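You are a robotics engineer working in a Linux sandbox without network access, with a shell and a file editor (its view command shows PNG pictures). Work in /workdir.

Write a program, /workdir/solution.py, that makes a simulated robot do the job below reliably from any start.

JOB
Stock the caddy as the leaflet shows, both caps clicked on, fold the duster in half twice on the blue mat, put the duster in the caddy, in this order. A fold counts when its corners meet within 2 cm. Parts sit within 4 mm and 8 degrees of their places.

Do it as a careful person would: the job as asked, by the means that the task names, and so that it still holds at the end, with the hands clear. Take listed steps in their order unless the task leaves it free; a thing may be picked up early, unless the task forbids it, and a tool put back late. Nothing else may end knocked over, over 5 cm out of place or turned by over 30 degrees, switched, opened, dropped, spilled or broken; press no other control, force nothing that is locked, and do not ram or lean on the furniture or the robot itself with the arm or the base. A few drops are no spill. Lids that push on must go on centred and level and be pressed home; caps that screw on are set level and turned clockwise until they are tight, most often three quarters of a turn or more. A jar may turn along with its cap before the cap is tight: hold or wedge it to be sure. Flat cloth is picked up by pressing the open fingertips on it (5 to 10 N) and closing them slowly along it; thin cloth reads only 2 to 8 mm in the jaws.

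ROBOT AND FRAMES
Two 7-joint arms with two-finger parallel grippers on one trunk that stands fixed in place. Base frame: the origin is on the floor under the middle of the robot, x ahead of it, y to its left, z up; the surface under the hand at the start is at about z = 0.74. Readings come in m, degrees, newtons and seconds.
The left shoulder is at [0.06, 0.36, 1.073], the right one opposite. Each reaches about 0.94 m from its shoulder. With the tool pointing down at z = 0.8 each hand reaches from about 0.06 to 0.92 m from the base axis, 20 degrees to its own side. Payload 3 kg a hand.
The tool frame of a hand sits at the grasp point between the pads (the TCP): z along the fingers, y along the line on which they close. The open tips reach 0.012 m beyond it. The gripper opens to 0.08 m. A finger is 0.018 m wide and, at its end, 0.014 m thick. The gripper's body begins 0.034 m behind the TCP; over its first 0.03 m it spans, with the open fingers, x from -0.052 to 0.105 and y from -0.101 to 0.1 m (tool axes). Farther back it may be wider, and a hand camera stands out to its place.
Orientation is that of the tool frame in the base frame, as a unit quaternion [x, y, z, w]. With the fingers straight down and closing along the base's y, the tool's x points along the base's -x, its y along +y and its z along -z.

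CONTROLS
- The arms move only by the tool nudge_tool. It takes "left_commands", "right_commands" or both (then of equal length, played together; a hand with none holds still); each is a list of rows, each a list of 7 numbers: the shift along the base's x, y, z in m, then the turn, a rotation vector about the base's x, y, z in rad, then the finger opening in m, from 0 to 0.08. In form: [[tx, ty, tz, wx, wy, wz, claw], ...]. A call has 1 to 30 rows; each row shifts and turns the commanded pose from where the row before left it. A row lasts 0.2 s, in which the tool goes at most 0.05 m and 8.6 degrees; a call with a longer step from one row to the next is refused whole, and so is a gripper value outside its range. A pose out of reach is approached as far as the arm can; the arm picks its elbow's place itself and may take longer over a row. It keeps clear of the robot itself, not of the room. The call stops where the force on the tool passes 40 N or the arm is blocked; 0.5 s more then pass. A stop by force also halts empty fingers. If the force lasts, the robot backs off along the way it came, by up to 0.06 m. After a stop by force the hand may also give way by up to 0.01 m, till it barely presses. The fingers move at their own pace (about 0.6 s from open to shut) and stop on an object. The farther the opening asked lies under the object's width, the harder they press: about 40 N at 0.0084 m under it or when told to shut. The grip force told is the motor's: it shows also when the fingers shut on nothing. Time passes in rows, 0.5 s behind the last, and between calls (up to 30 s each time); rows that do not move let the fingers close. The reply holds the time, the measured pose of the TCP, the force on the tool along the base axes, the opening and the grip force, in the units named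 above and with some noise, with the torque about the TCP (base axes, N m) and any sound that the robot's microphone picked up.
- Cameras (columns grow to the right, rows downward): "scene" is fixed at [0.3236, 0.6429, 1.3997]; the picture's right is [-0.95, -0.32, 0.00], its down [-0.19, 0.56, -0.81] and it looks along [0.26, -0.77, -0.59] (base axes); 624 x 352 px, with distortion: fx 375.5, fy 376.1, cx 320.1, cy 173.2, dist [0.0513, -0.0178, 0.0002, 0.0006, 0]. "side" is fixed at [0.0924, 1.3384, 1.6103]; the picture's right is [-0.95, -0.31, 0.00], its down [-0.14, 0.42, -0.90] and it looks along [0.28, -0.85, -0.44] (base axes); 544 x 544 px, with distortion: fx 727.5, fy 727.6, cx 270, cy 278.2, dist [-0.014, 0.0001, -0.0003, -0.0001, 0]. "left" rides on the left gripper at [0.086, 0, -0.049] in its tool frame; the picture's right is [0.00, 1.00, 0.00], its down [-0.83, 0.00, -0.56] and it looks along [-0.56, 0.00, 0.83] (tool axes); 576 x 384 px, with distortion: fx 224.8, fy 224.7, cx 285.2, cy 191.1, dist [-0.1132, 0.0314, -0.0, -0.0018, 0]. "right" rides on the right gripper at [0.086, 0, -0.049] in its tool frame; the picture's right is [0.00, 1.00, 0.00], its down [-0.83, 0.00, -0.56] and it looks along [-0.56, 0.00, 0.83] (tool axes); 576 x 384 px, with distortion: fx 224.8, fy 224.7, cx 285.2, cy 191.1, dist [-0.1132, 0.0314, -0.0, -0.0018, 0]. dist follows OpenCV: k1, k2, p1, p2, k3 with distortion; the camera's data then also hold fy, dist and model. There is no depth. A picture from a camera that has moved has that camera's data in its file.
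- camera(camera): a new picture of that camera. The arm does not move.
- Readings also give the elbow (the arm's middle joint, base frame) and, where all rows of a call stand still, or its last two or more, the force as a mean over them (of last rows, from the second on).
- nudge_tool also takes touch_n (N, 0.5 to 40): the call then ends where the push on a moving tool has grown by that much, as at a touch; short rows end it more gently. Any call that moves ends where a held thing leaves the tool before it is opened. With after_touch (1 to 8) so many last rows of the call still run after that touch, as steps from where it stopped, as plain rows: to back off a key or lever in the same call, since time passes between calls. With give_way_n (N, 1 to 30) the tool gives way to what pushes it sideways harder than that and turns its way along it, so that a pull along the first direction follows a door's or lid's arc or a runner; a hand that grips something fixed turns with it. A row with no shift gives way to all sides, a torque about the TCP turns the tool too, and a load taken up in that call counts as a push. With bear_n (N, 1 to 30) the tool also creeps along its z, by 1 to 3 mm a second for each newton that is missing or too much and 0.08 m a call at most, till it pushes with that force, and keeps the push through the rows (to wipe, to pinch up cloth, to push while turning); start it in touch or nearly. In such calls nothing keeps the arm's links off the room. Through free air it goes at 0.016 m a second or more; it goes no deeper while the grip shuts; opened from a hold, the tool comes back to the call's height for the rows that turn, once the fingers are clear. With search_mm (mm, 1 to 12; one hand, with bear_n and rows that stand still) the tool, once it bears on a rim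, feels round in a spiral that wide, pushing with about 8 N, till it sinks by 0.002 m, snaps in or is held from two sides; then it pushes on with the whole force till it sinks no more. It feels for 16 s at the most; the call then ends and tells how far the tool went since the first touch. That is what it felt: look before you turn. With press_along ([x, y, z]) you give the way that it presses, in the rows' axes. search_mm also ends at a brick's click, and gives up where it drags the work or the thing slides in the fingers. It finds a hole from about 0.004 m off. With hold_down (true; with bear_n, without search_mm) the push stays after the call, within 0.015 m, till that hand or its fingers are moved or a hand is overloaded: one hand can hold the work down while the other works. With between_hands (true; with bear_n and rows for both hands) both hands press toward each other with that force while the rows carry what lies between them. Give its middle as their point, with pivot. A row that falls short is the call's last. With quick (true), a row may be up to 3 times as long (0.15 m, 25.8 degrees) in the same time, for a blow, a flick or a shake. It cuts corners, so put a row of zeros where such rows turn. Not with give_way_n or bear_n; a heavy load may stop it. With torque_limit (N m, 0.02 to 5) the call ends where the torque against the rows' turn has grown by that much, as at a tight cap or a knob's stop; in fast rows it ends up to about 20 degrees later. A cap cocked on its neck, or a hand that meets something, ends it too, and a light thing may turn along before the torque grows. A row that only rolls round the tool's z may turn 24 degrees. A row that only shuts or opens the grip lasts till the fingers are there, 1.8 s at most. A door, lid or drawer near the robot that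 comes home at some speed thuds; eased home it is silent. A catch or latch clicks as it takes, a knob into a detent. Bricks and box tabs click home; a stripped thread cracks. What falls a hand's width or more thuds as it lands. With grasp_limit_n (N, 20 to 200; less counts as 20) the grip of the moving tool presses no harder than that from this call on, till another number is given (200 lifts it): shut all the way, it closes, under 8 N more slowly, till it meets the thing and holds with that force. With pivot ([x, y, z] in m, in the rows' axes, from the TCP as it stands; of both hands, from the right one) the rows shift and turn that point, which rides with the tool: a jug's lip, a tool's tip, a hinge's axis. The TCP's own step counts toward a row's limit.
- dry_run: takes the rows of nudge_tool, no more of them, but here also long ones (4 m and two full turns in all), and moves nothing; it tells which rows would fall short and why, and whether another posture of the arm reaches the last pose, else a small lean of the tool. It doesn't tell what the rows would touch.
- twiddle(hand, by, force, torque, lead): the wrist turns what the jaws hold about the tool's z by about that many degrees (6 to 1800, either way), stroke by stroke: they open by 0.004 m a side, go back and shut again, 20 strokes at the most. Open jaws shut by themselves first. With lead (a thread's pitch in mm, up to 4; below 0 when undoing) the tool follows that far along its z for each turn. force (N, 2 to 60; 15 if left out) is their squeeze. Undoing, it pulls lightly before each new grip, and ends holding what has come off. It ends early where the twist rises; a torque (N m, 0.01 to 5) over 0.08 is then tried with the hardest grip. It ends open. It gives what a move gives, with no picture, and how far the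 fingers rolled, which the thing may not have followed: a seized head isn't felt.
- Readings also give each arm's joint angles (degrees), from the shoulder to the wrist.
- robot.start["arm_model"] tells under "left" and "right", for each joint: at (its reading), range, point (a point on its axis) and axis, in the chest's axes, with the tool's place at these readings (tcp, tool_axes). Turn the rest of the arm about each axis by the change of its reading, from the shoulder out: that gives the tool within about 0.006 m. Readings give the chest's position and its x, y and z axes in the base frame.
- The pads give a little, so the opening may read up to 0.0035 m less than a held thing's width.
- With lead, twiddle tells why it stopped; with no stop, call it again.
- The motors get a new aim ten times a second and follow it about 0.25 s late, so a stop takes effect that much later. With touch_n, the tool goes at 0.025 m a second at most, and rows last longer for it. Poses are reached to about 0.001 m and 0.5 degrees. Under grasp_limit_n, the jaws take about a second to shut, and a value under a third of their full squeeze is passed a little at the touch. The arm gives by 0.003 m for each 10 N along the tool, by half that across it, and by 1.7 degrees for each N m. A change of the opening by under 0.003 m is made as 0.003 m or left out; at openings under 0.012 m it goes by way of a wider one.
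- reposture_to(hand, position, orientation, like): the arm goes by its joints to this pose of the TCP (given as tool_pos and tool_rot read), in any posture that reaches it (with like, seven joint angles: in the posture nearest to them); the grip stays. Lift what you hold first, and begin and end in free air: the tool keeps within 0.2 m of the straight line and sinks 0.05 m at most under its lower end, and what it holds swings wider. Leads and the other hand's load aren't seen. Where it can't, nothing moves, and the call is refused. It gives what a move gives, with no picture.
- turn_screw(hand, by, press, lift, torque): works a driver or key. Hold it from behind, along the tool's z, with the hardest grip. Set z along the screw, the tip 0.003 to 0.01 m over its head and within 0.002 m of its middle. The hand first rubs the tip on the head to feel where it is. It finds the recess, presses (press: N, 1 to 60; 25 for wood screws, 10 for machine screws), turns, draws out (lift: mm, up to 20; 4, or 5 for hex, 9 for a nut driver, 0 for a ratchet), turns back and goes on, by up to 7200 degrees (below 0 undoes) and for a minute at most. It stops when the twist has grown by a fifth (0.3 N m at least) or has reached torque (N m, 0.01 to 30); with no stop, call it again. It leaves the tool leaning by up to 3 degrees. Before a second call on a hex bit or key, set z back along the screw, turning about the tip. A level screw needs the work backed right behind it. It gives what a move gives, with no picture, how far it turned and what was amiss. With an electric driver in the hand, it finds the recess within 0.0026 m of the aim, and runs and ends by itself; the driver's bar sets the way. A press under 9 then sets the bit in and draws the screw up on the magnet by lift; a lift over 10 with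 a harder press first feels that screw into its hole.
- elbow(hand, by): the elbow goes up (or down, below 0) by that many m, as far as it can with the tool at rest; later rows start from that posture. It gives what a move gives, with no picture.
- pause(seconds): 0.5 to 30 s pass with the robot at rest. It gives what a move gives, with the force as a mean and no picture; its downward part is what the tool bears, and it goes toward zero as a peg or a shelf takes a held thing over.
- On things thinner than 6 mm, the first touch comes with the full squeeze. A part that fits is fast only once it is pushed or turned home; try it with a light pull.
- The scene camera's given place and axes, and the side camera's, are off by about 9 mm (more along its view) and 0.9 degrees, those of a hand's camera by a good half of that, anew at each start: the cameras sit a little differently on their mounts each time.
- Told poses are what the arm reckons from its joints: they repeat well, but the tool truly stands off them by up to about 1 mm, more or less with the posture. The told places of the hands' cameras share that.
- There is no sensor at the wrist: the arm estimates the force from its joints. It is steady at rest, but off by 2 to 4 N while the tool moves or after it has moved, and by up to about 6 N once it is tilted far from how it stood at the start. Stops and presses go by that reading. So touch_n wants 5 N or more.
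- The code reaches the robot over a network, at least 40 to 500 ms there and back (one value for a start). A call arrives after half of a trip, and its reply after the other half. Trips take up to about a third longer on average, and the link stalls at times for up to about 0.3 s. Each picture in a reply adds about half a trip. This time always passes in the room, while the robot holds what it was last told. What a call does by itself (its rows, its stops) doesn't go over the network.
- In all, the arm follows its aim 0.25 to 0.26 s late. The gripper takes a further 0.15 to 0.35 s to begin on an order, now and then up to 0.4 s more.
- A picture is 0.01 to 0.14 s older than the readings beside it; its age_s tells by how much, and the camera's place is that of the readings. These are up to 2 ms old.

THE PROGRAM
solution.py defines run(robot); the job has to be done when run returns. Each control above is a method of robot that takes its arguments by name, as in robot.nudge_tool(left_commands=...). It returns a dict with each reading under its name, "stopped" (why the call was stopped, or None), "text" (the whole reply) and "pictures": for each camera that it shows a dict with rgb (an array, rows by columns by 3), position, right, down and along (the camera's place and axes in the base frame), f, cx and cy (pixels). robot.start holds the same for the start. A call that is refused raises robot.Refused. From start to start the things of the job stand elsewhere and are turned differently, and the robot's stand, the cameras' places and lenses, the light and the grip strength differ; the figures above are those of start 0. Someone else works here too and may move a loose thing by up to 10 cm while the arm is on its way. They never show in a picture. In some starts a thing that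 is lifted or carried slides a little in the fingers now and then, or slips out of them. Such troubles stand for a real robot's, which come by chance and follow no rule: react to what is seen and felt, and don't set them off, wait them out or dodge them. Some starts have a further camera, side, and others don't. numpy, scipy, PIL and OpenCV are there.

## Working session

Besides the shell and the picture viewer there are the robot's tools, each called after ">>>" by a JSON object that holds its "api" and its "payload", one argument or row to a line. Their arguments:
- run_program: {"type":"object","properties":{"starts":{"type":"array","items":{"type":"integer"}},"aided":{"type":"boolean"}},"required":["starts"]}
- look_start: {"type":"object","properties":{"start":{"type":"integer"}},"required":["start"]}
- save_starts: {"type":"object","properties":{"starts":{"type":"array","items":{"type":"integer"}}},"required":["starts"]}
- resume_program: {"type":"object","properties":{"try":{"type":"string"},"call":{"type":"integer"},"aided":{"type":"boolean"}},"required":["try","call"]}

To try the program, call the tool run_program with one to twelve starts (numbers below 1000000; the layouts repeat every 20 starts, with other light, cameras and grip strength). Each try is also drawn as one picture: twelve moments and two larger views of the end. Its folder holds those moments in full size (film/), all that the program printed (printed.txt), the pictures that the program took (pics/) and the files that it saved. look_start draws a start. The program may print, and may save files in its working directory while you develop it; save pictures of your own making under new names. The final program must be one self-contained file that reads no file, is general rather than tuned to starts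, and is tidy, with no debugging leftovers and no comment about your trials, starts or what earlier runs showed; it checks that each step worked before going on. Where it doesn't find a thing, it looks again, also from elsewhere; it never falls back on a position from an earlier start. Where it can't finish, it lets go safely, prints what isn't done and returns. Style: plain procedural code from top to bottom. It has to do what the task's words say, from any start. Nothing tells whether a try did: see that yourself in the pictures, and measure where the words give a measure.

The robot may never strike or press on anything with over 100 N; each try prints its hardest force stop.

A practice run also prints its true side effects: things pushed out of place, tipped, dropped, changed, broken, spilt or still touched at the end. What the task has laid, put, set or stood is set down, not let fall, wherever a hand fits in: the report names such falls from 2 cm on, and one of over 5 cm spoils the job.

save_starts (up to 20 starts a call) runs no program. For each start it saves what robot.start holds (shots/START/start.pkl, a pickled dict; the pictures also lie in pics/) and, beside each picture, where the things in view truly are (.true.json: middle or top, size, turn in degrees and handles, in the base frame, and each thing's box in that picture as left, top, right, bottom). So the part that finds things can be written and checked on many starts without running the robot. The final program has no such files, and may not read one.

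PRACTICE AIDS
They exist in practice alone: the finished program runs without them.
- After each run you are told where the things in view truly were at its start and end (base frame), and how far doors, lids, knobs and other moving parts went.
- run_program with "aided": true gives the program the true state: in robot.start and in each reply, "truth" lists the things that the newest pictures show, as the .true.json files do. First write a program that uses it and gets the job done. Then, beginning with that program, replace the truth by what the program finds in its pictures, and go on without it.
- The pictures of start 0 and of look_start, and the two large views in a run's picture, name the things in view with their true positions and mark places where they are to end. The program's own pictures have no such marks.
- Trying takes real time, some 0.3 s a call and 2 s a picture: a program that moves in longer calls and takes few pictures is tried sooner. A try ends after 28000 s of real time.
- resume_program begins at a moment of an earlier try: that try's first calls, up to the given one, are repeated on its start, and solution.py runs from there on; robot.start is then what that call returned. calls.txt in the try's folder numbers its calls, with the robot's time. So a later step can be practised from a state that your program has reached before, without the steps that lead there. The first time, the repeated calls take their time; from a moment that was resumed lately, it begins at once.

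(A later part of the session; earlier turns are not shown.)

```bash
cd /workdir && cat src/a_motion.py src/b_vision.py
```

```text
"""Stocks the cleaning caddy, spreads and folds the duster and lays it in the caddy."""
import cv2
import numpy as np
from scipy import ndimage
from scipy.optimize import least_squares
from scipy.spatial.transform import Rotation

TABLE = 0.74
UP = np.array([0.0, 0.0, 1.0])
DOWN = Rotation.from_quat([0, 1, 0, 0])
OPEN = 0.08
TIP = 0.012                      # from the TCP to the fingertips
HANDS = ("left", "right")
SHOULDERS = {"left": np.array([0.06, 0.36, 1.073]), "right": np.array([0.06, -0.36, 1.073])}


# ---------------------------------------------------------------- moving the hands

def at(xy, height):
    """The point that lies so high above the table."""
    return np.array([xy[0], xy[1], TABLE + height])


def unit(v):
    return np.asarray(v, float) / max(np.linalg.norm(v), 1e-9)


def heading(degrees):
    return np.array([np.cos(np.radians(degrees)), np.sin(np.radians(degrees))])


def bearing(v):
    return np.degrees(np.arctan2(v[1], v[0]))


def wrap(degrees, period=360):
    return (degrees + period / 2) % period - period / 2


def facing(yaw, lean=0.0, roll=0.0):
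    """Fingers down and the camera looking toward yaw; lean swings the fingertips that way."""
    return Rotation.from_euler("ZYX", [yaw, -lean, roll], degrees=True) * DOWN


def tool_pos(job, hand):
    return np.array(job["now"][hand + "_tool_pos"])


def tool_rot(job, hand):
    return Rotation.from_quat(job["now"][hand + "_tool_rot"])


def tool_angles(job, hand):
    """The yaw, lean and roll that facing() takes."""
    yaw, pitch, roll = (tool_rot(job, hand) * DOWN.inv()).as_euler("ZYX", degrees=True)
    middle = middle_yaw(hand, tool_pos(job, hand))
    return np.array([middle + wrap(yaw - middle), -pitch, roll])


def middle_yaw(hand, place):
    """The yaw at which the last joint is in the middle of its range."""
    return bearing(place[:2] - SHOULDERS[hand][:2]) + (45 if hand == "right" else -45)


def jaw_width(job, hand):
    return job["now"][hand + "_gripper_width"]


def tool_force(job, hand):
    return np.array(job["now"][hand + "_wrist_force"])


def play(job, rows, **options):
    """Plays rows ({hand: rows}) in as many calls as it takes; returns why they stopped, or None."""
    count = len(next(iter(rows.values())))
    for first in range(0, count, 30):
        commands = {hand + "_commands": [[float(v) for v in row] for row in own[first:first + 30]]
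                    for hand, own in rows.items()}
        job["now"] = job["robot"].nudge_tool(**commands, **options)
        for hand in rows:
            job["claw"][hand] = commands[hand + "_commands"][-1][6]
        job["heard"] += str(job["now"].get("heard", ""))
        if job["now"]["stopped"]:
            return job["now"]["stopped"]
    return None


def follow(job, paths, step=0.04, claw=None, rest=0, **options):
    """Leads the hands together through their waypoints, {hand: [(place, angles or None), ...]}."""
    rows = {hand: [] for hand in paths}
    place = {hand: tool_pos(job, hand) for hand in paths}
    angles = {hand: tool_angles(job, hand) for hand in paths}
    opening = {hand: job["claw"][hand] if claw is None else claw for hand in paths}
    for leg in zip(*paths.values()):
        shift, turn = {}, {}
        for hand, (goal, goal_angles) in zip(paths, leg):
            shift[hand] = goal - place[hand]
            turn[hand] = np.zeros(3)
            if goal_angles is not None:
                turn[hand] = np.append(goal_angles, [0, 0])[:3] - angles[hand]
        count = int(max(max(np.linalg.norm(shift[h]) / step, np.abs(turn[h]).sum() / 8.2) for h in paths)) + 1
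        for hand in paths:
            for _ in range(count):
                before = facing(*angles[hand])
                angles[hand] = angles[hand] + turn[hand] / count
                swing = (facing(*angles[hand]) * before.inv()).as_rotvec()
                rows[hand].append([*shift[hand] / count, *swing, opening[hand]])
            place[hand] = place[hand] + shift[hand]
    for hand in paths:
        rows[hand] += [[0] * 6 + [opening[hand]]] * rest
    return play(job, rows, **options)


def move(job, hand, place, angles=None, **options):
    return follow(job, {hand: [(np.asarray(place, float), angles)]}, **options)


def shift(job, hand, by, **options):
    return move(job, hand, tool_pos(job, hand) + by, **options)


def set_claw(job, hands, opening, rows=2, **options):
    return play(job, {hand: [[0] * 6 + [opening]] * rows for hand in hands}, **options)


def tuck_elbow(job, hand):
    """Brings the elbow back where it has swung to a side; the tool stays."""
    outward = 1 if hand == "right" else -1
    joints = np.array(job["now"][hand + "_joint angles"], float)
    if -28 < outward * joints[2] < 9:
        return None
    joints[[0, 2]] += (joints[2] + 12 * outward) * np.array([1, -1])
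    try:
        job["now"] = job["robot"].reposture_to(hand=hand, position=tool_pos(job, hand).tolist(),
                                               orientation=tool_rot(job, hand).as_quat().tolist(), like=joints.tolist())
    except job["robot"].Refused:
        return None
    return job["now"]["stopped"]


# ---------------------------------------------------------------- pictures

CAMERA_PLACE = np.array([0.086, 0.0, -0.0487])   # of a hand's camera, in the tool frame
CAMERA_TURN = Rotation.from_euler("ZYX", [90, 0, -34.23], degrees=True)

# log(red / green) and log(blue / green) of each colour, and how far each may stray
TINTS = {
    "blue": (-0.25, 0.20, 0.08, 0.08), "grey": (0.02, -0.05, 0.10, 0.12),
    "teal": (-0.48, 0.08, 0.17, 0.09), "lilac": (-0.14, 0.19, 0.06, 0.09),
    "green": (-0.70, -0.43, 0.27, 0.18), "red": (1.05, 0.08, 0.45, 0.22),
    "orange": (0.68, -0.90, 0.22, 0.40),
}


def make_view(job, camera, picture):
    """A picture with its camera's place and its colours balanced on the blue mat."""
    rgb = picture["rgb"].astype(np.float32)
    logs = np.log(cv2.GaussianBlur(rgb, (0, 0), 1.0) + 4)
    tint = logs[..., ::2] - logs[..., 1:2]
    light = logs.mean(axis=2)
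    bluish = (tint[..., 0] < -0.12) & (tint[..., 1] > 0.08)
    if bluish.mean() > 0.04:
        job["balance"][camera] = (np.median(tint[bluish], axis=0) - TINTS["blue"][:2], np.median(light[bluish]))
    cast, mat_light = job["balance"].get(camera, (0.0, np.median(light)))
    tint = (tint - cast).astype(np.float32)
    light = light - mat_light
    masks = {name: 1 / (1 + (((tint[..., 0] - a) / da) ** 2 + ((tint[..., 1] - b) / db) ** 2) ** 2)
             for name, (a, b, da, db) in TINTS.items()}
    masks["white"] = masks["grey"] * np.clip((light + 0.45) / 0.4, 0, 1)
    masks["dark"] = masks["grey"] * np.clip(-light / 0.25, 0, 1)
    masks["yellow"] = (np.clip((-0.3 - tint[..., 1]) / 0.2, 0, 1) * (tint[..., 0] > -0.05)
                       * (tint[..., 0] < 0.05 - 0.3 * tint[..., 1]))
    masks["black"] = np.clip((-0.35 - light) / 0.3, 0, 1) * (np.abs(tint - (0.1, -0.05)).max(axis=2) < 0.22)
    masks["edge"] = cv2.GaussianBlur(np.minimum(ndimage.gaussian_gradient_magnitude(light, 1.0) / 0.03, 1), (0, 0), 1.5)
    told = {"place": np.array(picture["position"], float),
            "axes": np.array([picture["right"], picture["down"], picture["along"]], float)}
    lens = np.array([[picture["f"], 0, picture["cx"]], [0, picture.get("fy", picture["f"]), picture["cy"]], [0, 0, 1]])
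    view = {"told": told, "lens": lens, "dist": np.array(picture.get("dist", np.zeros(5)), float),
            "smooth": cv2.GaussianBlur(rgb, (0, 0), 0.7), "tint": tint, "light": light, "masks": masks}
    view = mounted(view, job["mount"][camera])
    masks["seen"] = clear_of_fingers(job, camera, view)
    return view


def mounted(view, mount):
    """The view with its camera shifted (mm) and turned (degrees) on its mount."""
    told = view["told"]
    return {**view, "place": told["place"] + mount[:3] / 1000 @ told["axes"],
            "axes": Rotation.from_rotvec(mount[3:], degrees=True).as_matrix() @ told["axes"]}


def clear_of_fingers(job, hand, view):
    """1 where the hand's own fingers are not in its camera's way."""
    clear = np.ones(view["light"].shape, np.float32)
    half = jaw_width(job, hand) / 2
    for side in (-1, 1):
        finger = [(x, side * (half + y), z) for x in (-0.011, 0.011)
                  for y, z in ((-0.001, 0.014), (0.016, 0.014), (0.03, -0.04), (-0.001, -0.04))]
        outline = project(view, tool_pos(job, hand) + tool_rot(job, hand).apply(finger))
        cv2.fillConvexPoly(clear, cv2.convexHull(outline.astype(np.int32)), 0)
    return clear


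def look(job, hand):
    """A new view of the hand's camera, whose place also tells where the tool has come to rest."""
    picture = job["robot"].camera(camera=hand)["pictures"][hand]
    turn = Rotation.from_matrix(np.array([picture["right"], picture["down"], picture["along"]], float).T) * CAMERA_TURN.inv()
    job["now"] = {**job["now"], hand + "_tool_pos": picture["position"] - turn.apply(CAMERA_PLACE), hand + "_tool_rot": turn.as_quat()}
    return make_view(job, hand, picture)


def project(view, points):
    """The pixels of points; those behind or far beside the camera land outside the picture."""
    local = (points - view["place"]) @ view["axes"].T
    depth = np.maximum(local[..., 2], 1e-4)
    x, y = np.clip(local[..., 0] / depth, -3, 3), np.clip(local[..., 1] / depth, -3, 3)
    k1, k2, p1, p2, k3 = view["dist"]
    rr = x * x + y * y
    gain = 1 + rr * (k1 + rr * (k2 + rr * k3))
    lens = view["lens"]
    return np.stack([lens[0, 0] * (x * gain + 2 * p1 * x * y + p2 * (rr + 2 * x * x)) + lens[0, 2],
                     lens[1, 1] * (y * gain + 2 * p2 * x * y + p1 * (rr + 2 * y * y)) + lens[1, 2]], axis=-1)


def sample(image, pixels):
    """The image's values at a two-dimensional array of pixels, 0 outside it."""
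    pixels = pixels.astype(np.float32)
    return np.concatenate([cv2.remap(image, pixels[i:i + 30000], None, cv2.INTER_LINEAR)
                           for i in range(0, len(pixels), 30000)])


def placed(points, poses):
    """Points of a thing (heights from the table) at each of its poses (x, y, yaw)."""
    points, poses = np.asarray(points, float), np.asarray(poses, float)[..., None, :]
    cos, sin = np.cos(np.radians(poses[..., 2])), np.sin(np.radians(poses[..., 2]))
    x = poses[..., 0] + cos * points[:, 0] - sin * points[:, 1]
    y = poses[..., 1] + sin * points[:, 0] + cos * points[:, 1]
    return np.stack([x, y, np.broadcast_to(TABLE + points[:, 2], x.shape)], axis=-1)


def grid(*ranges):
    return np.stack(np.meshgrid(*ranges, indexing="ij"), axis=-1).reshape(-1, len(ranges)).astype(float)


def colour_match(view, pattern):
    """How well a pattern, [(colour, points for each pose), ...], shows at each pose, and how much is in sight."""
    match, sight = 1.0, 1.0
    for colour, points in pattern:
        pixels = project(view, points)
        seen = sample(view["masks"]["seen"], pixels)
        shown = (sample(view["masks"][colour.removeprefix("not ")], pixels) * seen).sum(axis=1) / (seen.sum(axis=1) + 1e-3)
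        if colour.startswith("not "):
            match = match * (1 - shown)
        else:
            match, sight = match * shown, np.minimum(sight, seen.mean(axis=1))
    return match ** (2 / len(pattern)), sight


def best_pose(rate, middle, span, step, rounds=3):
    """The best rated pose on a grid that is refined round by round, and its rating."""
    middle, span, step = (np.array(v, float) for v in (middle, span, step))
    for _ in range(rounds):
        poses = middle + grid(*[s * np.arange(-round(w / s), round(w / s) + 1) for w, s in zip(span, step)])
        rating = rate(poses)
        near_best = (rating >= 0.99 * rating.max()) & np.all(np.abs(poses - poses[rating.argmax()]) <= 3 * step, axis=1)
        middle, span, step = poses[near_best].mean(axis=0), np.minimum(span, 1.2 * step), 0.4 * step
    return middle, rating.max()


def find_pattern(views, pattern, middle, span, step, rounds=3):
    def rate(poses):
        posed = [(colour, placed(points, poses)) for colour, points in pattern]
        match, sight = np.array([colour_match(view, posed) for view in views]).transpose(1, 0, 2)
        return (match * sight).sum(axis=0) / np.maximum(sight.sum(axis=0), 0.5)
    return best_pose(rate, middle, span, step, rounds)


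def nearby_edges(view, points, tangents, visible, reach):
    """For each point of an outline the picture's edge next to it: its pixel, normal and weight."""
    pixels = project(view, points)
    along = project(view, points + 1e-4 * tangents) - pixels
    along /= np.linalg.norm(along, axis=1, keepdims=True) + 1e-12
    normals = along[:, ::-1] * (1, -1)
    steps = np.arange(-reach - 1, reach + 1.01, 0.25)
    lines = pixels[:, None] + steps[:, None] * normals[:, None]
    colours = sum(sample(view["smooth"], lines + k * along[:, None]) for k in (-1.5, 0, 1.5)) / 3
    slope = ndimage.gaussian_filter1d(colours, 2.0, axis=1, order=1, mode="nearest") * 4
    grey = slope.mean(axis=2, keepdims=True)
    strength = np.sqrt(grey[..., 0] ** 2 + 4 * ((slope - grey) ** 2).sum(axis=2))
    peaks = (strength >= np.roll(strength, 1, 1)) & (strength >= np.roll(strength, -1, 1)) & (np.abs(steps) <= reach)
    best = (strength * peaks * np.exp(-0.5 * (steps / reach) ** 2)).argmax(axis=1).clip(1, len(steps) - 2)
    before, top, after = (strength[np.arange(len(best)), best + k] for k in (-1, 0, 1))
    offset = steps[best] + 0.125 * np.clip((after - before) / np.maximum(2 * top - before - after, 1e-6), -1, 1)
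    height, width = view["light"].shape
    inside = np.all((lines[:, [0, -1]] > 2) & (lines[:, [0, -1]] < (width - 3, height - 3)), axis=(1, 2))
    weights = np.clip((top - 1.0) / 3, 0, 1) * peaks.any(axis=1) * inside * visible
    return pixels + offset[:, None] * normals, normals, weights, inside * visible


def fit_outlines(outlines, start, spread, reaches=(5, 3, 2)):
    """Fits values so that outlines(values), [(view, points, tangents, visible), ...], lie on edges.

    Returns the values and the share of the outlines in sight that found an edge."""
    values = start = np.array(start, float)

    def misses(trial):
        return np.concatenate([((project(view, points) - pixels) * normals).sum(axis=1)
                               for (view, points, _, _), (pixels, normals, _, _) in zip(outlines(trial), edges)])

    def costs(scaled):
        miss = misses(start + scaled * spread)
        soft = reach / 4
        return np.append(weights * np.sign(miss) * soft * np.sqrt(np.log1p((miss / soft) ** 2)), 0.5 * scaled)

    for reach in reaches:
        edges = [nearby_edges(*outline, reach) for outline in outlines(values)]
        weights = np.concatenate([edge[2] for edge in edges])
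        values = start + spread * least_squares(costs, (values - start) / spread, method="lm", max_nfev=150).x
    in_sight = sum(edge[3].sum() for edge in edges)
    return values, ((np.abs(misses(values)) < 1.0) & (weights > 0.1)).sum() / max(in_sight, 20)
```

```bash
cd /workdir && cat src/c_things.py
```

```text
# ---------------------------------------------------------------- the things on the mat

MAT_SIZE = np.array([0.692, 0.717])
LEAFLET_HALF = 0.21
LEAFLET_RISE = np.array([0.134, 0.0, 0.265])     # from the foot of the board to its top

# The caddy's frame: the middle of the block with the holes, x away from the tray.
BLOCK_HALF = (0.032, 0.092)
BLOCK_TOP = 0.024
FLOOR = 0.004
TRAY_MIDDLE = -0.124
HOLES = [(0.066, 0.0168), (0.015, 0.0138), (-0.031, 0.0108), (-0.072, 0.0098)]     # y and radius

# In the leaflet's order, lengths in mm. bands: colour, from, to, radius; walls: from, to, radius;
# rings (edges on the near side) and crowns (edges on the far side): height, radius.
PARTS = {
    "screen spray": {
        "hole": 0, "radius": 16, "height": 96, "grip": 64,
        "bands": [("teal", 53, 68, 16), ("white", 28, 48, 16), ("white", 80, 93, 5)],
        "walls": [(4, 64, 16.1), (76, 82, 9.5), (85, 94, 6)],
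        "rings": [(1, 15.5), (26, 16), (50, 16), (74.2, 9.5)], "crowns": [(96, 5.5)]},
    "spray cap": {
        "on": "screen spray", "seat": 74, "radius": 12.5, "height": 26, "grip": 17,
        "bands": [("orange", 8, 22, 11), ("orange", 26, 26, -7)],
        "walls": [(2, 24, 12.5)], "rings": [(0, 12.5), (25.8, 11.8)], "crowns": [(25.5, 12.1)]},
    "swab tube": {
        "hole": 1, "radius": 13, "height": 71, "grip": 54,
        "bands": [("green", 31, 57, 13), ("white", 64, 70, 8)],
        "walls": [(4, 60, 13.1), (64, 68, 10.7)], "rings": [(1, 12.5), (28, 13), (60, 13)], "crowns": []},
    "tube cap": {
        "on": "swab tube", "seat": 62, "radius": 13.5, "height": 17, "grip": 14,
        "bands": [("green", 6, 14, 12), ("green", 17, 17, -8)],
        "walls": [(2, 15, 13.5)], "rings": [(0, 13.5), (16.8, 12.8)], "crowns": [(16.5, 13.1)]},
    "dusting brush": {
        "hole": 2, "radius": 10, "height": 75, "grip": 44,
        "bands": [("red", 12, 36, 10), ("black", 56, 70, 8)],
        "walls": [(4, 46, 10)], "rings": [(1, 9.5), (40, 10)], "crowns": []},
    "key cleaner": {
        "hole": 3, "radius": 9, "height": 80, "grip": 58,
        "bands": [("lilac", 22, 52, 9), ("white", 63, 77, 7)],
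        "walls": [(4, 77, 9)], "rings": [(0, 8.5), (58, 9)], "crowns": [(80, 7.7)]},
}


def find_mat(views, rough=None):
    """The mat's near right corner and its yaw."""
    def border(inset):
        ahead, across = np.linspace(0.03, 0.33, 8), np.linspace(0.03, MAT_SIZE[1] - 0.03, 16)
        return np.vstack([grid(inset, across, 0), grid(ahead, inset, 0), grid(ahead, MAT_SIZE[1] - inset, 0)])

    def pattern(insets):
        return [("blue", border(np.array(insets))), ("not blue", border(-np.array(insets)))]

    if rough is None:
        rough, _ = find_pattern(views, pattern([0.02]), (0.4, -0.5, 0), (0.36, 0.36, 16), (0.02, 0.02, 4), 1)
    return find_pattern(views, pattern([0.003, 0.008, 0.016]), rough, (0.024, 0.024, 4), (0.006, 0.006, 1), 2)


def on_mat(job, points):
    """Points as distances from the mat's near edge and from its right edge."""
    mat = job["mat"]
    return (np.asarray(points)[..., :2] - mat[:2]) @ np.array([heading(mat[2]), heading(mat[2] + 90)]).T


def mat_point(job, ahead, left):
    return placed([(ahead, left, 0)], job["mat"])[0, :2]


def in_caddy(job, points):
    """Points in the caddy's frame."""
    caddy = job["caddy"]
    return (np.asarray(points)[..., :2] - caddy[:2]) @ np.array([heading(caddy[2]), heading(caddy[2] + 90)]).T


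def over_caddy(job, points):
    return np.all(np.abs(in_caddy(job, points) + (BLOCK_HALF[1], 0)) < (-TRAY_MIDDLE, BLOCK_HALF[1]), axis=-1)


def board_points(across, up):
    return np.array([(0, y, 0) + k * LEAFLET_RISE for y in across for k in up])


def find_leaflet(job, views):
    """The middle of the foot of the leaflet's board, and its yaw."""
    def pattern(insets):
        insets, across, up = np.array(insets), np.linspace(-0.18, 0.18, 7), (0.05, 0.12, 0.2)
        return [("grey", board_points(across, insets / 0.3)), ("blue", grid(-insets, across, 0)),
                ("grey", board_points(np.append(insets - LEAFLET_HALF, LEAFLET_HALF - insets), up)),
                ("not white", board_points(np.append(-insets - LEAFLET_HALF, LEAFLET_HALF + insets), up))]

    middle = (*mat_point(job, 0.44, 0.38), job["mat"][2])
    rough, _ = find_pattern(views, pattern([0.016]), middle, (0.16, 0.2, 20), (0.015, 0.015, 4), 1)
    return find_pattern(views, pattern([0.002, 0.006, 0.012]), rough, (0.02, 0.02, 4), (0.005, 0.005, 1), 2)


def find_caddy(views, middle, span):
    def pattern(inset):
        x, y = BLOCK_HALF
        back = TRAY_MIDDLE - y
        around = np.vstack([grid(np.linspace(back, x, 6), (-y - inset, y + inset), 0.012),
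                            grid((back - inset, x + inset), np.linspace(-y, y, 5), 0.012)])
        return [("dark", grid((inset - x, x - inset), np.linspace(inset - y, y - inset, 5), BLOCK_TOP)),
                ("white", grid(TRAY_MIDDLE + np.array([-0.06, 0, 0.06]), (-0.06, 0, 0.06), FLOOR)),
                ("not grey", around)]

    rough, _ = find_pattern(views, pattern(0.018), middle, span, (0.02, 0.02, 12), 2)
    return find_pattern(views, pattern(0.01) + pattern(0.004), rough, (0.012, 0.012, 6), (0.004, 0.004, 2), 2)


def hidden_by_parts(job, view, points, but=None):
    """Which points lie behind one of the standing parts."""
    hidden = np.zeros(len(points), bool)
    rays = view["place"] - points
    for name, (foot, axis) in job["parts"].items():
        if axis[2] > 0.5 and but not in (name, PARTS[name].get("on")) and name != PARTS.get(but, {}).get("on"):
            share = np.clip(((foot - points)[:, :2] * rays[:, :2]).sum(1) / (rays[:, :2] ** 2).sum(1), 0, 1)
            limit = (foot[2] + PARTS[name]["height"] / 1000 - points[:, 2]) / rays[:, 2]
            nearest = points + np.minimum(share, limit)[:, None] * rays
            gap = np.linalg.norm((nearest - foot)[:, :2], axis=1)
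            hidden |= (limit > 0) & (gap < PARTS[name]["radius"] / 1000 + 0.003)
    return hidden


def hull_of(name, foot, axis):
    """Points all round a part."""
    side = unit(np.cross(axis, (0.6, 0.0, 0.8)))
    return np.array([foot + (z * axis + PARTS[name]["radius"] * heading(turn) @ [side, np.cross(axis, side)]) / 1000
                     for z in np.linspace(0, PARTS[name]["height"], 6) for turn in range(0, 360, 30)])


def past_others(job, view, name):
    """The view without what the other known parts cover."""
    seen = view["masks"]["seen"].copy()
    for other, pose in job["parts"].items():
        hull = hull_of(other, *pose)
        if other != name and np.all((hull - view["place"]) @ view["axes"][2] > 0.01):
            cv2.fillConvexPoly(seen, cv2.convexHull(project(view, hull).astype(np.int32)), 0)
    return {**view, "masks": {**view["masks"], "seen": seen}}


def caddy_outline(view, pose):
    """The rims of the holes and those edges of the block that stand against the mat."""
    turn = np.linspace(0, 2 * np.pi, 24, endpoint=False)
    ring = np.c_[np.cos(turn), np.sin(turn), 0 * turn]
    x, y = BLOCK_HALF
    points = [(0, middle, BLOCK_TOP) + radius * ring for middle, radius in HOLES]
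    outward = [ring] * len(HOLES)
    for edge, normal in ((grid(x, np.linspace(0.008 - y, y - 0.008, 24), BLOCK_TOP), (1, 0, 0)),
                         (grid(np.linspace(0.008 - x, x - 0.008, 10), y, BLOCK_TOP), (0, 1, 0)),
                         (grid(np.linspace(0.008 - x, x - 0.008, 10), -y, BLOCK_TOP), (0, -1, 0))):
        points.append(edge)
        outward.append(np.tile(normal, (len(edge), 1)))
    points = placed(np.vstack(points), pose)
    outward = Rotation.from_euler("z", pose[2], degrees=True).apply(np.vstack(outward))
    visible = ((view["place"] - points) * outward).sum(axis=1) < -0.01
    visible[:len(HOLES) * len(turn)] = True
    return view, points, np.cross(UP, outward), visible


def unhidden(job, outline, but=None):
    """Which points of an outline neither the fingers nor other parts cover."""
    view, points = outline[:2]
    return (sample(view["masks"]["seen"], project(view, points)[None])[0] > 0.5) & ~hidden_by_parts(job, view, points, but)


def match_holes(view, rough):
    """The caddy's pose near a rough one at which the rims of its holes lie on the view's edges."""
    rims = caddy_outline(view, np.zeros(3))[1][:24 * len(HOLES)] - TABLE * UP
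    plain = grid((-0.024, 0.024), np.linspace(-0.08, 0.08, 12), BLOCK_TOP)
    return find_pattern([view], [("edge", rims), ("not edge", plain), ("dark", plain)], rough, (0.03, 0.03, 9), (0.002, 0.002, 1.5), 2)[0]


def fit_caddy(job, view, pose):
    """The caddy's exact pose and the share of its outline that fits."""
    clear = caddy_outline(view, pose)[3] & unhidden(job, caddy_outline(view, pose))
    return fit_outlines(lambda values: [(*caddy_outline(view, values)[:3], clear)], pose, np.array([0.01, 0.01, 5]))


def calibrate(job, views, rough):
    """The caddy's pose and the camera's mount on which the views agree, and the share of the outline that fits."""
    def disagreement(values):
        return np.concatenate([project(mounted(view, np.append(values[3:], np.zeros(4))), placed(holes, values[:3]))
                               - project(view, placed(holes, own)) for view, own in zip(views, poses)]).ravel()

    def outlines(values):
        return [(*caddy_outline(mounted(view, values[3:]), values[:3])[:3], visible) for view, visible in zip(views, clear)]

    holes = [(0, y, BLOCK_TOP) for y, _ in HOLES]
    poses = [match_holes(view, rough) for view in views]
    clear = [caddy_outline(view, own)[3] & unhidden(job, caddy_outline(view, own)) for view, own in zip(views, poses)]
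    start = least_squares(disagreement, [*rough, 0, 0], x_scale=(0.001, 0.001, 1, 1, 1), loss="soft_l1").x
    return fit_outlines(outlines, np.append(start, np.zeros(4)), np.array([0.01, 0.01, 5, 4, 4, 5, 0.4, 0.4, 0.4]), (7, 5, 3, 2, 2))


def part_pattern(name):
    """Where the colours of a standing part show to a camera that lies toward x."""
    pattern = [(colour, np.array([(*radius * heading(turn), z) for z in np.linspace(low, high, 3)
                                  for turn in (-35, 0, 35)]) / 1000)
               for colour, low, high, radius in PARTS[name]["bands"]]
    colour, low, high, _ = PARTS[name]["bands"][0]
    beside = PARTS[name]["radius"] + 8
    return pattern + [("not " + colour, grid(0, y, (low, high)) / 1000) for y in (-beside, beside)]


def rate_part(views, name, feet, axes):
    """How much the views look like the part with each foot and axis, and how many of them can tell."""
    feet, axes = np.broadcast_arrays(np.atleast_2d(feet), axes)
    total, count = 0.0, 0.0
    for view in views:
        toward = view["place"] - feet
        side = np.cross(axes, toward)
        slant = np.linalg.norm(side, axis=1) / np.linalg.norm(toward, axis=1)
        side /= np.linalg.norm(side, axis=1, keepdims=True) + 1e-9
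        frames = np.stack([np.cross(side, axes), side, axes], axis=1)
        match, sight = colour_match(view, [(colour, feet[:, None] + points @ frames) for colour, points in part_pattern(name)])
        weight = (sight > 0.7) * (1.0 if "on" in PARTS[name] else np.clip((slant - 0.15) / 0.15, 0, 1))
        total, count = total + match * weight, count + weight
    return total / np.maximum(count, min(len(views), 2)), count


def part_outline(view, name, foot, axis):
    """The outline of a round part and the edges between its colours."""
    part = PARTS[name]
    toward = view["place"] - foot
    toward = toward - (toward @ axis) * axis
    front = unit(toward)
    side = np.cross(axis, front)
    points, tangents = [], []

    def horizon(radius):
        return np.arccos(min(radius / 1000 / np.linalg.norm(toward), 0.95))

    def add(heights, radius, turns, upright):
        heights, turns = np.broadcast_arrays(heights, turns)
        outward = np.outer(np.cos(turns), front) + np.outer(np.sin(turns), side)
        points.append(foot + (np.outer(heights, axis) + radius * outward) / 1000)
        tangents.append(np.tile(axis, (len(turns), 1)) if upright else np.cross(axis, outward))

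    for low, high, radius in part["walls"]:
        for sign in (-1, 1):
            add(np.linspace(low, high, (high - low) // 3 + 2), radius, sign * horizon(radius), True)
    for height, radius in part["rings"]:
        add(height, radius, np.linspace(-0.85, 0.85, 13) * horizon(radius), False)
    for height, radius in part["crowns"]:
        add(height, radius, np.pi + np.linspace(-0.8, 0.8, 13) * (np.pi - horizon(radius)), False)
    return view, np.vstack(points), np.vstack(tangents)


def fit_part(job, views, name, pose_of, starts, spread, above=0.0):
    """The foot and axis, pose_of(values), that fit the edges above a height best, and the share that fits."""
    fits = []
    for start in starts:
        first = [part_outline(view, name, *pose_of(start)) for view in views]
        clear = [unhidden(job, outline, name) & (outline[1][:, 2] > TABLE + above - 0.001) for outline in first]
        fits.append(fit_outlines(
            lambda values: [(*part_outline(view, name, *pose_of(values)), seen) for view, seen in zip(views, clear)],
            start, np.array(spread)))
    values, share = max(fits, key=lambda fit: fit[1])
    return pose_of(values), share


def find_standing(job, views, name, middle, span):
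    """Where near the middle the part most likely stands on the mat: its pose and a rating."""
    views = [past_others(job, view, name) for view in views]

    def rate(places):
        inside = np.all((on_mat(job, places) > 0) & (on_mat(job, places) < MAT_SIZE), axis=1) & ~over_caddy(job, places)
        return inside * rate_part(views, name, np.c_[places, np.full(len(places), TABLE)], UP)[0]

    place, rating = best_pose(rate, middle[:2], (span, span), (0.006, 0.006))
    nearest = sorted(views, key=lambda view: np.linalg.norm(view["place"] - at(place, 0))
                     - rate_part([view], name, at(place, 0), UP)[0][0])[:3]
    away = unit(place - nearest[0]["place"][:2])
    pose, share = fit_part(job, nearest, name, lambda xy: (at(xy, 0), UP),
                           [place + k * away for k in (0, -0.004, 0.004)], (0.005, 0.005))
    return pose, rating * min(1.0, share / 0.6)
```

```bash
cd /workdir && cat src/d_stock.py
```

```text
# ---------------------------------------------------------------- keeping the hand clear

# The hand as boxes in the tool frame: from x, to x, half the width in y, from and to how far behind the TCP.
HAND_BOXES = [(-0.024, 0.024, 0.103, 0.034, 0.11), (-0.033, 0.033, 0.103, 0.06, 0.15),
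              (-0.053, 0.0, 0.022, 0.044, 0.1), (0.0, 0.107, 0.02, 0.038, 0.1)]
HAND_CORNERS = np.vstack([grid(box[:2], (-box[2], box[2]), (-box[3], -box[4])) for box in HAND_BOXES])
SHELF_CORNER = np.array([0.2, -0.03])            # of the shelves beside the table, from the mat's near right corner


def arm_points(hand, place, along):
    """Where the wrist and the elbow come to be, and the side to which the forearm bulges."""
    knuckle = place - 0.207 * along - SHOULDERS[hand]
    outward = unit(knuckle - (knuckle @ along) * along)
    wrist = knuckle - 0.088 * outward
    span, way = np.linalg.norm(wrist), unit(wrist)
    ahead = (span ** 2 + 0.327 ** 2 - 0.393 ** 2) / (2 * span)
    elbow = ahead * way + np.sqrt(max(0.327 ** 2 - ahead ** 2, 0)) * unit(UP - way[2] * way)
    return wrist + SHOULDERS[hand], elbow + SHOULDERS[hand], np.cross(along, outward) * np.sign(SHOULDERS[hand][1])


def spare_reach(hand, place, angles):
    """How far the arm is from being stretched or folded up in this pose; negative where it cannot take it."""
    yaw, lean = np.append(angles, 0)[:2]
    if abs(yaw - middle_yaw(hand, place)) > 150 - abs(lean):
        return -1.0
    wrist = arm_points(hand, place, facing(*np.ravel(angles)).apply(UP))[0]
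    span = np.linalg.norm(wrist - SHOULDERS[hand])
    return min(0.705 - span, span - 0.24)


def wrist_balls(hand, place, along):
    """Balls (x, y, z, radius) that fill the wrist and the forearm."""
    wrist, elbow, bulge = arm_points(hand, place, along)
    forearm = ((0, 0, 0.06), (0.075, 0, 0.056), (0.075, 0.07, 0.045), (0.06, 0.14, 0.042), (0, 0.2, 0.065))
    return np.array([(*(place - behind * along), 0.048) for behind in (0.13, 0.16, 0.19, 0.22, 0.25)]
                    + [(*(wrist + aside * bulge + back * unit(elbow - wrist)), radius) for aside, back, radius in forearm])


def arm_balls(hand, place, angles):
    """The whole hand and forearm as balls, for the other hand to keep clear of."""
    turn = facing(*np.ravel(angles))
    skin = np.vstack([grid(np.linspace(low, high, 3), np.linspace(-half, half, int(half / 0.015) + 1), (-near, -far))
                      for low, high, half, near, far in HAND_BOXES])
    return np.vstack([np.c_[place + turn.apply(skin), np.zeros(len(skin))],
                      wrist_balls(hand, place, turn.apply(UP)) + (0, 0, 0, 0.022)])


def clearance(hand, place, angles, opening, points):
    """How near the hand and the forearm come to points or balls."""
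    turn = facing(*np.ravel(angles))
    local = turn.inv().apply(points[:, :3] - place)
    fingers = [(-0.01, 0.01, opening / 2 + 0.015, -TIP, 0.01), (-0.012, 0.012, opening / 2 + 0.028, 0.01, 0.04)]
    gaps = [np.linalg.norm(points[:, :3] - ball[:3], axis=1) - ball[3] for ball in wrist_balls(hand, place, turn.apply(UP))]
    for low, high, half, near, far in HAND_BOXES + fingers:
        outside = np.abs(local - ((low + high) / 2, 0, -(near + far) / 2)) - ((high - low) / 2, half, (far - near) / 2)
        gaps.append(np.linalg.norm(np.maximum(outside, 0), axis=1) + np.minimum(outside.max(axis=1), 0))
    return np.min(gaps - points[:, 3:].sum(axis=1), initial=1.0)


def room_around(job, hand, place, angles, opening, points):
    """How near the arm comes to the points, the table and the shelves."""
    turn = facing(*np.ravel(angles))
    wrist, elbow, _ = arm_points(hand, place, turn.apply(UP))
    corners = place + turn.apply(HAND_CORNERS)
    beyond = on_mat(job, np.vstack([corners, place - 0.26 * turn.apply(UP), wrist])) - SHELF_CORNER
    shelves = np.linalg.norm(np.maximum(beyond, 0), axis=1) + np.minimum(beyond.max(axis=1), 0)
    shelves[-2:] -= 0.052
    post = np.linalg.norm(on_mat(job, elbow) - SHELF_CORNER + 0.02) - 0.17
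    return min(clearance(hand, place, angles, opening, points), shelves.min(), post, corners[:, 2].min() - TABLE)


def obstacles(job, but=()):
    """Points on the leaflet, the post of the shelves, the caddy and the parts."""
    board = board_points(np.linspace(-LEAFLET_HALF, LEAFLET_HALF, 22), np.linspace(0, 1, 16))
    prop = np.array([(0.193 - 0.1 * k, y, 0.185 * k) for y in (-0.19, 0.19) for k in np.linspace(0, 1, 8)])
    post = grid(*SHELF_CORNER, np.arange(0, 0.7, 0.015))
    rim = np.linspace(-0.09, 0.09, 13)
    caddy = np.vstack([grid(np.linspace(-0.032, 0.032, 5), rim, BLOCK_TOP), grid(TRAY_MIDDLE - 0.09, rim, 0.02),
                       grid(TRAY_MIDDLE + rim, (-0.09, 0.09), 0.02)])
    points = [placed(np.vstack([board, prop]), job["leaflet"]), placed(post, job["mat"]), placed(caddy, job["caddy"])]
    return np.vstack(points + [hull_of(name, *pose) for name, pose in job["parts"].items() if name not in but])


def travel(job, hand, goal, angles, claw=None):
    """Goes up, across and down to the goal, on a way that keeps clear of everything; returns why it stopped."""
    angles = np.append(angles, [0, 0])[:3]
    start, start_angles, points = tool_pos(job, hand), tool_angles(job, hand), obstacles(job)
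    inward = unit(mat_point(job, 0.1, 0.35) - (start + goal)[:2] / 2)
    ways = []
    for extra, aside in ((0, 0), (0.05, 0), (0, 0.07), (0.1, 0), (0.05, 0.07), (0.05, 0.14), (0.16, 0), (0.22, 0.07)):
        height = min(max(start[2], goal[2], TABLE + 0.13) + extra, max(start[2], goal[2], TABLE + 0.36)) - TABLE
        way = [(at(start, height), start_angles), (at(goal, height), angles), (goal, angles)]
        if aside:
            way[1:1] = [(at(start[:2] + aside * inward, height), start_angles), (at(goal[:2] + aside * inward, height), angles)]
        gaps = [room_around(job, hand, first + k * (last - first), first_angles + k * (last_angles - first_angles), OPEN, points)
                for (first, first_angles), (last, last_angles) in zip(way, way[1:-1]) for k in np.linspace(0, 1, 13)]
        ways.append((min(gaps), way))
        if min(gaps) >= min(0.012, gaps[0] - 0.002, gaps[-1] - 0.002):
            break
    return follow(job, {hand: max(ways, key=lambda way: way[0])[1]}, claw=claw, rest=1) or tuck_elbow(job, hand)


def park(job, hand):
    """Takes a hand out of the other's way."""
    if hand == "left":
        place = at((max(0.45, job["mat"][0] + 0.1), max(mat_point(job, 0, MAT_SIZE[1])[1] + 0.22, 0.38)), 0.3)
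    else:
        place = at((0.45, job["mat"][1] + 0.14), 0.3)
    if np.linalg.norm(tool_pos(job, hand) - place) > 0.05:
        travel(job, hand, place, -70 if hand == "left" else 45)


def look_from(job, xy, height, yaw, lean=0.0):
    """A picture of the right hand's camera from about this pose, drawn toward the open mat where need be."""
    points, inward = obstacles(job), unit(mat_point(job, 0.15, 0.35) - xy[:2])
    for k in range(16):
        place = at(xy[:2] + 0.015 * k * inward, height)
        if room_around(job, "right", place, (yaw, lean), OPEN, points) > 0.015 and spare_reach("right", place, (yaw, lean)) > 0:
            break
    travel(job, "right", place, (yaw, lean))
    return look(job, "right")


def best_angles(job, place, opening, but, leans, lift):
    """The yaw and lean with which the right hand has most room at a place and above it."""
    points = obstacles(job, but)
    points = points[np.linalg.norm(points[:, :2] - place[:2], axis=1) < 0.35]
    yaw_now, outward = tool_angles(job, "right")[0], middle_yaw("right", place) - 45

    def merit(angles):
        reach = min(spare_reach("right", place + rise * UP, angles) for rise in (0, lift))
        if reach < 0:
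            return reach - 1
        room = min(room_around(job, "right", place + rise * UP, angles, opening, points) for rise in (0, lift / 2, lift))
        from_duster = clearance("right", place, angles, opening, job["heap"])
        bumps = sum(np.linalg.norm(place[:2] - spot[:2]) < 0.03 and np.abs(angles - tried).max() < 25 for spot, tried in job["bumps"])
        return (min(room, 0.016) + 0.3 * min(from_duster, 0.012) + 0.2 * min(reach, 0.015) - 1e-4 * abs(angles[1])
                - 1e-5 * abs(angles[0] - yaw_now) - 4e-5 * max(abs(angles[0] - outward) - 80, 0) - 0.02 * bumps)

    return max(grid(outward + np.arange(-105, 186, 7.5), leans), key=merit)


# ---------------------------------------------------------------- stocking the caddy

def find_heap(job, views):
    """Points inside the crumpled duster."""
    points = placed(grid(np.arange(0, 0.5, 0.012), np.arange(0, MAT_SIZE[1], 0.012), (0.005, 0.02, 0.035, 0.05)), job["mat"])
    pixels = [project(view, points)[:, None] for view in views]
    seen = np.array([sample(view["masks"]["seen"], own)[:, 0] for view, own in zip(views, pixels)])
    yellow = np.array([sample(view["masks"]["yellow"], own)[:, 0] for view, own in zip(views, pixels)])
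    return points[(yellow * seen).sum(axis=0) > np.maximum(0.8 * seen.sum(axis=0), 1.5)]


def survey(job):
    """Finds the mat, the leaflet, the caddy and the parts, and how the right hand's camera sits on its mount."""
    views = [make_view(job, hand, job["now"]["pictures"][hand]) for hand in HANDS]
    follow(job, {hand: [(at(tool_pos(job, hand), 0.38), None)] for hand in HANDS})
    for ahead in (0.42, 0.58, 0.32):
        follow(job, {"left": [(at((ahead, 0.32), 0.38), -70)], "right": [(at((ahead, -0.2), 0.4), (0, -15))]}, rest=1)
        views += [look(job, hand) for hand in HANDS]
        job["mat"], mat_rating = find_mat(views)
        job["caddy"], caddy_rating = find_caddy(views, (*mat_point(job, 0.25, 0.25), 0), (0.24, 0.24, 180))
        if min(mat_rating, caddy_rating) > 0.4:
            break
    else:
        raise RuntimeError("the mat or the caddy was not found")
    job["leaflet"], _ = find_leaflet(job, views)
    views += [look_from(job, mat_point(job, ahead, left), 0.26, yaw) for ahead, left, yaw in ((0.16, 0.42, 0), (0.3, 0.28, 0))]
    for _ in range(3):
        close = [look_from(job, job["caddy"][:2] + ahead * heading(yaw), height, yaw)
                 for yaw, height, ahead in ((0, 0.24, 0.0), (-75, 0.13, 0.02), (0, 0.13, 0.0), (0, 0.13, 0.07), (80, 0.13, 0.02))]
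        values, share = calibrate(job, close, find_caddy(close, job["caddy"], (0.12, 0.12, 36))[0])
        print("calib", values.round(3), round(share, 2))  # dev
        if share > 0.75:
            break
        job["caddy"], _ = find_caddy(close[-1:], job["caddy"], (0.12, 0.12, 36))
    else:
        raise RuntimeError("the holes of the caddy were not found")
    job["caddy"], job["mount"]["right"] = values[:3], values[3:]
    views = [mounted(view, values[3:]) for view in views[1:-2:2] + views[-2:] + close]
    job["mat"], _ = find_mat(views, job["mat"])
    job["leaflet"], _ = find_leaflet(job, views)
    job["heap"] = find_heap(job, views)
    job["duster"] = job["heap"].mean(axis=0)[:2] if len(job["heap"]) else mat_point(job, 0.2, 0.5)
    for name in PARTS:
        pose, rating = find_standing(job, views, name, mat_point(job, 0.3, 0.33), 0.33)
        print(name, pose[0].round(4), round(rating, 2))  # dev
        if rating > 0.2:
            job["parts"][name] = pose


def update_things(job, view, held=None):
    """Follows the caddy and the loose parts that the view shows, in case someone has moved them."""
    pose, share = fit_caddy(job, view, job["caddy"])
    outline = caddy_outline(view, job["caddy"])
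    near = np.linalg.norm(view["place"][:2] - job["caddy"][:2]) < 0.22
    if near and share < 0.5 and unhidden(job, outline).mean() > 0.5:
        pose, share = fit_caddy(job, view, match_holes(view, find_caddy([view], job["caddy"], (0.12, 0.12, 48))[0]))
        print("caddy sought", pose, share)  # dev
    if near and share > 0.6 and unhidden(job, outline).mean() > 0.4:
        job["caddy"] = pose
        job["parts"].update({name: (seat_of(job, name), UP) for name in job["stocked"]})
    for name, (foot, axis) in list(job["parts"].items()):
        rating, count = rate_part([past_others(job, view, name)], name, foot, axis)
        if name not in job["stocked"] + [held] and count[0] > 0.9 and rating[0] < 0.2:
            pose, rating = find_standing(job, [view], name, foot, 0.12)
            print("  moved?", name, pose[0].round(4), round(rating, 2))  # dev
            if rating > 0.55:
                job["parts"][name] = pose


def search_part(job, name):
    """Looks for a part from one place after another."""
    views = []
    job["parts"].pop(name, None)
    for ahead, left, yaw in ((0.14, 0.36, 0), (0.28, 0.2, 0), (0.24, 0.42, -60), (0.2, 0.36, 80), (0.08, 0.2, 20)):
        views.append(look_from(job, mat_point(job, ahead, left), 0.24, yaw))
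        pose, rating = find_standing(job, views, name, mat_point(job, 0.3, 0.33), 0.38)
        print("  search", name, pose[0].round(4), round(rating, 2))  # dev
        if len(views) > 1 and rating > 0.4:
            job["parts"][name] = pose
            return
    raise RuntimeError(f"the {name} was not found")


def seat_of(job, name):
    """Where the foot of a part belongs."""
    part = PARTS[name]
    if "on" in part:
        return seat_of(job, part["on"]) + part["seat"] / 1000 * UP
    return placed([(0, HOLES[part["hole"]][0], FLOOR)], job["caddy"])[0]


def pick_part(job, name):
    """Grips a standing part; returns its foot and axis in the tool frame, or None."""
    part = PARTS[name]
    width, grip = part["radius"] / 500, part["grip"] / 1000
    opening = width + 0.018
    hover = max(0.125, part["height"] / 1000 + 0.035)
    for _ in range(4):
        if name not in job["parts"]:
            search_part(job, name)
        before = {other: pose[0] for other, pose in job["parts"].items()}
        angles = best_angles(job, at(before[name], grip), opening, [name], (0, 10, 20, 30, -15, -30), 0.12)
        side = heading(angles[0] + 90)
        side = 0.05 * side * np.sign(side @ (mat_point(job, 0.15, 0.35) - before[name][:2])) * (angles[1] < -10)
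        travel(job, "right", at(before[name][:2] + side, hover), angles, opening)
        view = look(job, "right")
        update_things(job, view)
        pose, rating = find_standing(job, [view], name, job["parts"][name][0], 0.02)
        print("hover", name, angles.round(), pose[0].round(4), round(rating, 2))  # dev
        if rating < (0.22 if np.linalg.norm(pose[0] - before[name]) < 0.003 else 0.4):
            del job["parts"][name]
            continue
        job["parts"][name] = pose
        if all(np.linalg.norm(job["parts"][other][0] - foot) < 0.006 for other, foot in before.items()):
            break
    else:
        return None

    grip = max(grip, 0.014 + 0.006 * abs(np.sin(np.radians(angles[1]))))
    if follow(job, {"right": [(at(pose[0], hover), angles), (at(pose[0], grip), angles)]}, step=0.02, rest=1):
        job["bumps"].append((pose[0], angles))
        return None
    set_claw(job, ["right"], 0, grasp_limit_n=24 if "on" in part else 30)
    print("  grip", tool_pos(job, "right"), jaw_width(job, "right"))  # dev
    if abs(jaw_width(job, "right") - width + 0.001) > 0.004:
        set_claw(job, ["right"], opening)
        return None
    del job["parts"][name]
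    into_tool = tool_rot(job, "right").inv()
    return into_tool.apply(pose[0] - tool_pos(job, "right")) * (1, 0, 1), unit(into_tool.apply(UP) * (1, 0, 1))


def held_pose(job, held):
    return tool_pos(job, "right") + tool_rot(job, "right").apply(held[0]), tool_rot(job, "right").apply(held[1])


def still_held(job, name):
    return jaw_width(job, "right") > 0.008


def track_held(job, view, name, held):
    """How the part lies in the fingers now: it may have slid or swung between the pads."""
    def slid(values):
        values = np.asarray(values, float)
        swing = Rotation.from_rotvec(values[..., 3:] * (0, 1, 0), degrees=True)
        return swing.apply(held[0]) + values[..., :3], swing.apply(held[1])

    def pose_of(values):
        return held_pose(job, slid(values))

    (foot, axis), share = fit_part(job, [view], name, pose_of, [np.zeros(4)], (0.0005, 0.0003, 0.0015, 0.3))
    first = share  # dev
    if share < 0.8:
        rough, _ = best_pose(lambda values: rate_part([view], name, *pose_of(values))[0],
                             (0, 0, 0.004, 0), (0.009, 0, 0.021, 40), (0.003, 1, 0.003, 5))
        starts = [rough + (x, 0, -0.6 * x, swing) for x in (-0.004, 0, 0.004) for swing in (-6, 0, 6)]
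        starts += [(0, 0, down, swing) for down in (0, 0.003, 0.006) for swing in (-6, 0, 6)]
        moved, moved_share = fit_part(job, [view], name, pose_of, starts, (0.002, 0.0003, 0.003, 6))
        if moved_share > share + 0.12:
            (foot, axis), share = moved, moved_share
    into_tool = tool_rot(job, "right").inv()
    new = into_tool.apply(foot - tool_pos(job, "right")), into_tool.apply(axis)
    print("  held", round(first, 2), round(share, 2), ((new[0] - held[0]) * 1000).round(1), (57.3 * (new[1] - held[1])).round(1))  # dev
    return new, share


def bring_over(job, held, goal, yaw):
    """The hand's place and angles that set the held part upright with its foot at the goal."""
    angles = (yaw, np.degrees(np.arctan2(-held[1][0], -held[1][2])))
    return goal - facing(*angles).apply(held[0]), angles


def push_home(job, name, held, seat):
    """Lowers the part into its hole or clicks the cap on; returns whether it is home."""
    def left_to_go():
        return held_pose(job, held)[0][2] - seat[2]

    is_cap = "on" in PARTS[name]
    job["heard"] = ""
    shift(job, "right", -(left_to_go() + 0.004) * UP, step=0.0025, touch_n=6)
    print("  touch", round(left_to_go(), 4), job["heard"], ((held_pose(job, held)[0] - seat) * 1000).round(1))  # dev
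    if left_to_go() > 0.006:
        play(job, {"right": [[0] * 7] * 4}, bear_n=6, search_mm=4, press_along=[0, 0, -1])
        shift(job, "right", -(left_to_go() + 0.004) * UP, step=0.0025, touch_n=6)
        print("  searched", round(left_to_go(), 4), job["heard"], ((held_pose(job, held)[0] - seat) * 1000).round(1))  # dev
    if is_cap and "snap" not in job["heard"] and left_to_go() < 0.006:
        shift(job, "right", -(left_to_go() + 0.011) * UP, step=0.0015, touch_n=28)
        print("  pressed", round(left_to_go(), 4), job["heard"])  # dev
    return "snap" in job["heard"] if is_cap else left_to_go() < 0.006


def is_seated(job, view, name):
    """Whether the view shows the part in its place; its exact foot is noted."""
    seat = seat_of(job, name)
    (foot, _), share = fit_part(job, [view], name, lambda xy: (np.append(xy, seat[2]), UP), [seat[:2]], (0.003, 0.003), BLOCK_TOP + 0.003)
    print("  seated", name, ((foot - seat) * 1000).round(1), round(share, 2))  # dev
    return share > 0.5 and np.linalg.norm(foot - seat) < 0.008


def place_part(job, name, held):
    """Carries the held part to its place and lets go of it there."""
    part = PARTS[name]
    base = part.get("on")
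    opening = part["radius"] / 500 + (0.03 if base else 0.012)
    mouth = (PARTS[base]["height"] - part["seat"]) / 1000 if base else BLOCK_TOP - FLOOR
    shift(job, "right", (TABLE + 0.118 - held_pose(job, held)[0][2]) * UP, step=0.025)
    for _ in range(4):
        if not still_held(job, name):
            break
        place, (_, lean) = bring_over(job, held, seat_of(job, name), 0)
        yaw = best_angles(job, at(seat_of(job, name), place[2] - TABLE), opening, [base], [lean], 0.06)[0]
        if travel(job, "right", *bring_over(job, held, seat_of(job, name) + (mouth + 0.015) * UP, yaw)) and still_held(job, name):
            job["bumps"].append((seat_of(job, name), (yaw, lean)))
            continue
        if not still_held(job, name):
            break
        view, planned = look(job, "right"), seat_of(job, name)
        held, _ = track_held(job, view, name, held)
        job["parts"][name] = held_pose(job, held)
        update_things(job, view, name)
        del job["parts"][name]
        seat = seat_of(job, name)
        print("  over", yaw.round(), job["caddy"].round(4))  # dev
        if np.linalg.norm(seat - planned) > 0.008:
            continue
        move(job, "right", *bring_over(job, held, seat + (mouth + 0.003) * UP, yaw), step=0.006, rest=1)
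        if push_home(job, name, held, seat):
            break
        shift(job, "right", (mouth + 0.02) * UP, step=0.01)
    else:
        raise RuntimeError(f"the {name} does not go into its place")
    set_claw(job, ["right"], opening)
    move(job, "right", at(tool_pos(job, "right"), max(0.135, tool_pos(job, "right")[2] - TABLE)), step=0.02, rest=1)


def stock_part(job, name):
    for _ in range(6):
        held = pick_part(job, name)
        if held is None:
            continue
        place_part(job, name, held)
        view = look(job, "right")
        update_things(job, view)
        if is_seated(job, view, name):
            job["stocked"].append(name)
            job["parts"][name] = (seat_of(job, name), UP)
            return
    raise RuntimeError(f"the {name} is not in its place")


def check_stock(job):
    """Looks at the caddy anew, from several sides if need be; returns the parts that are not in their places."""
    park(job, "left")
    seen = set()
    for turn in (0, 35, 70):
        yaw = job["caddy"][2] + turn
        view = look_from(job, job["caddy"][:2] - 0.01 * heading(yaw), 0.15, yaw)
        update_things(job, view)
        for name in set(job["stocked"]) - seen:
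            if is_seated(job, view, name):
                seen |= {name, PARTS[name].get("on", name)}
        if seen == set(job["stocked"]):
            break
    for name in set(job["stocked"]) - seen:
        job["stocked"].remove(name)
        del job["parts"][name]
    return [name for name in PARTS if name not in seen]


def stock_caddy(job):
    missing = list(PARTS)
    for _ in range(3):
        for name in missing:
            stock_part(job, name)
        missing = check_stock(job)
        if not missing:
            return
    raise RuntimeError(f"the {missing[0]} does not stay in its place")
```

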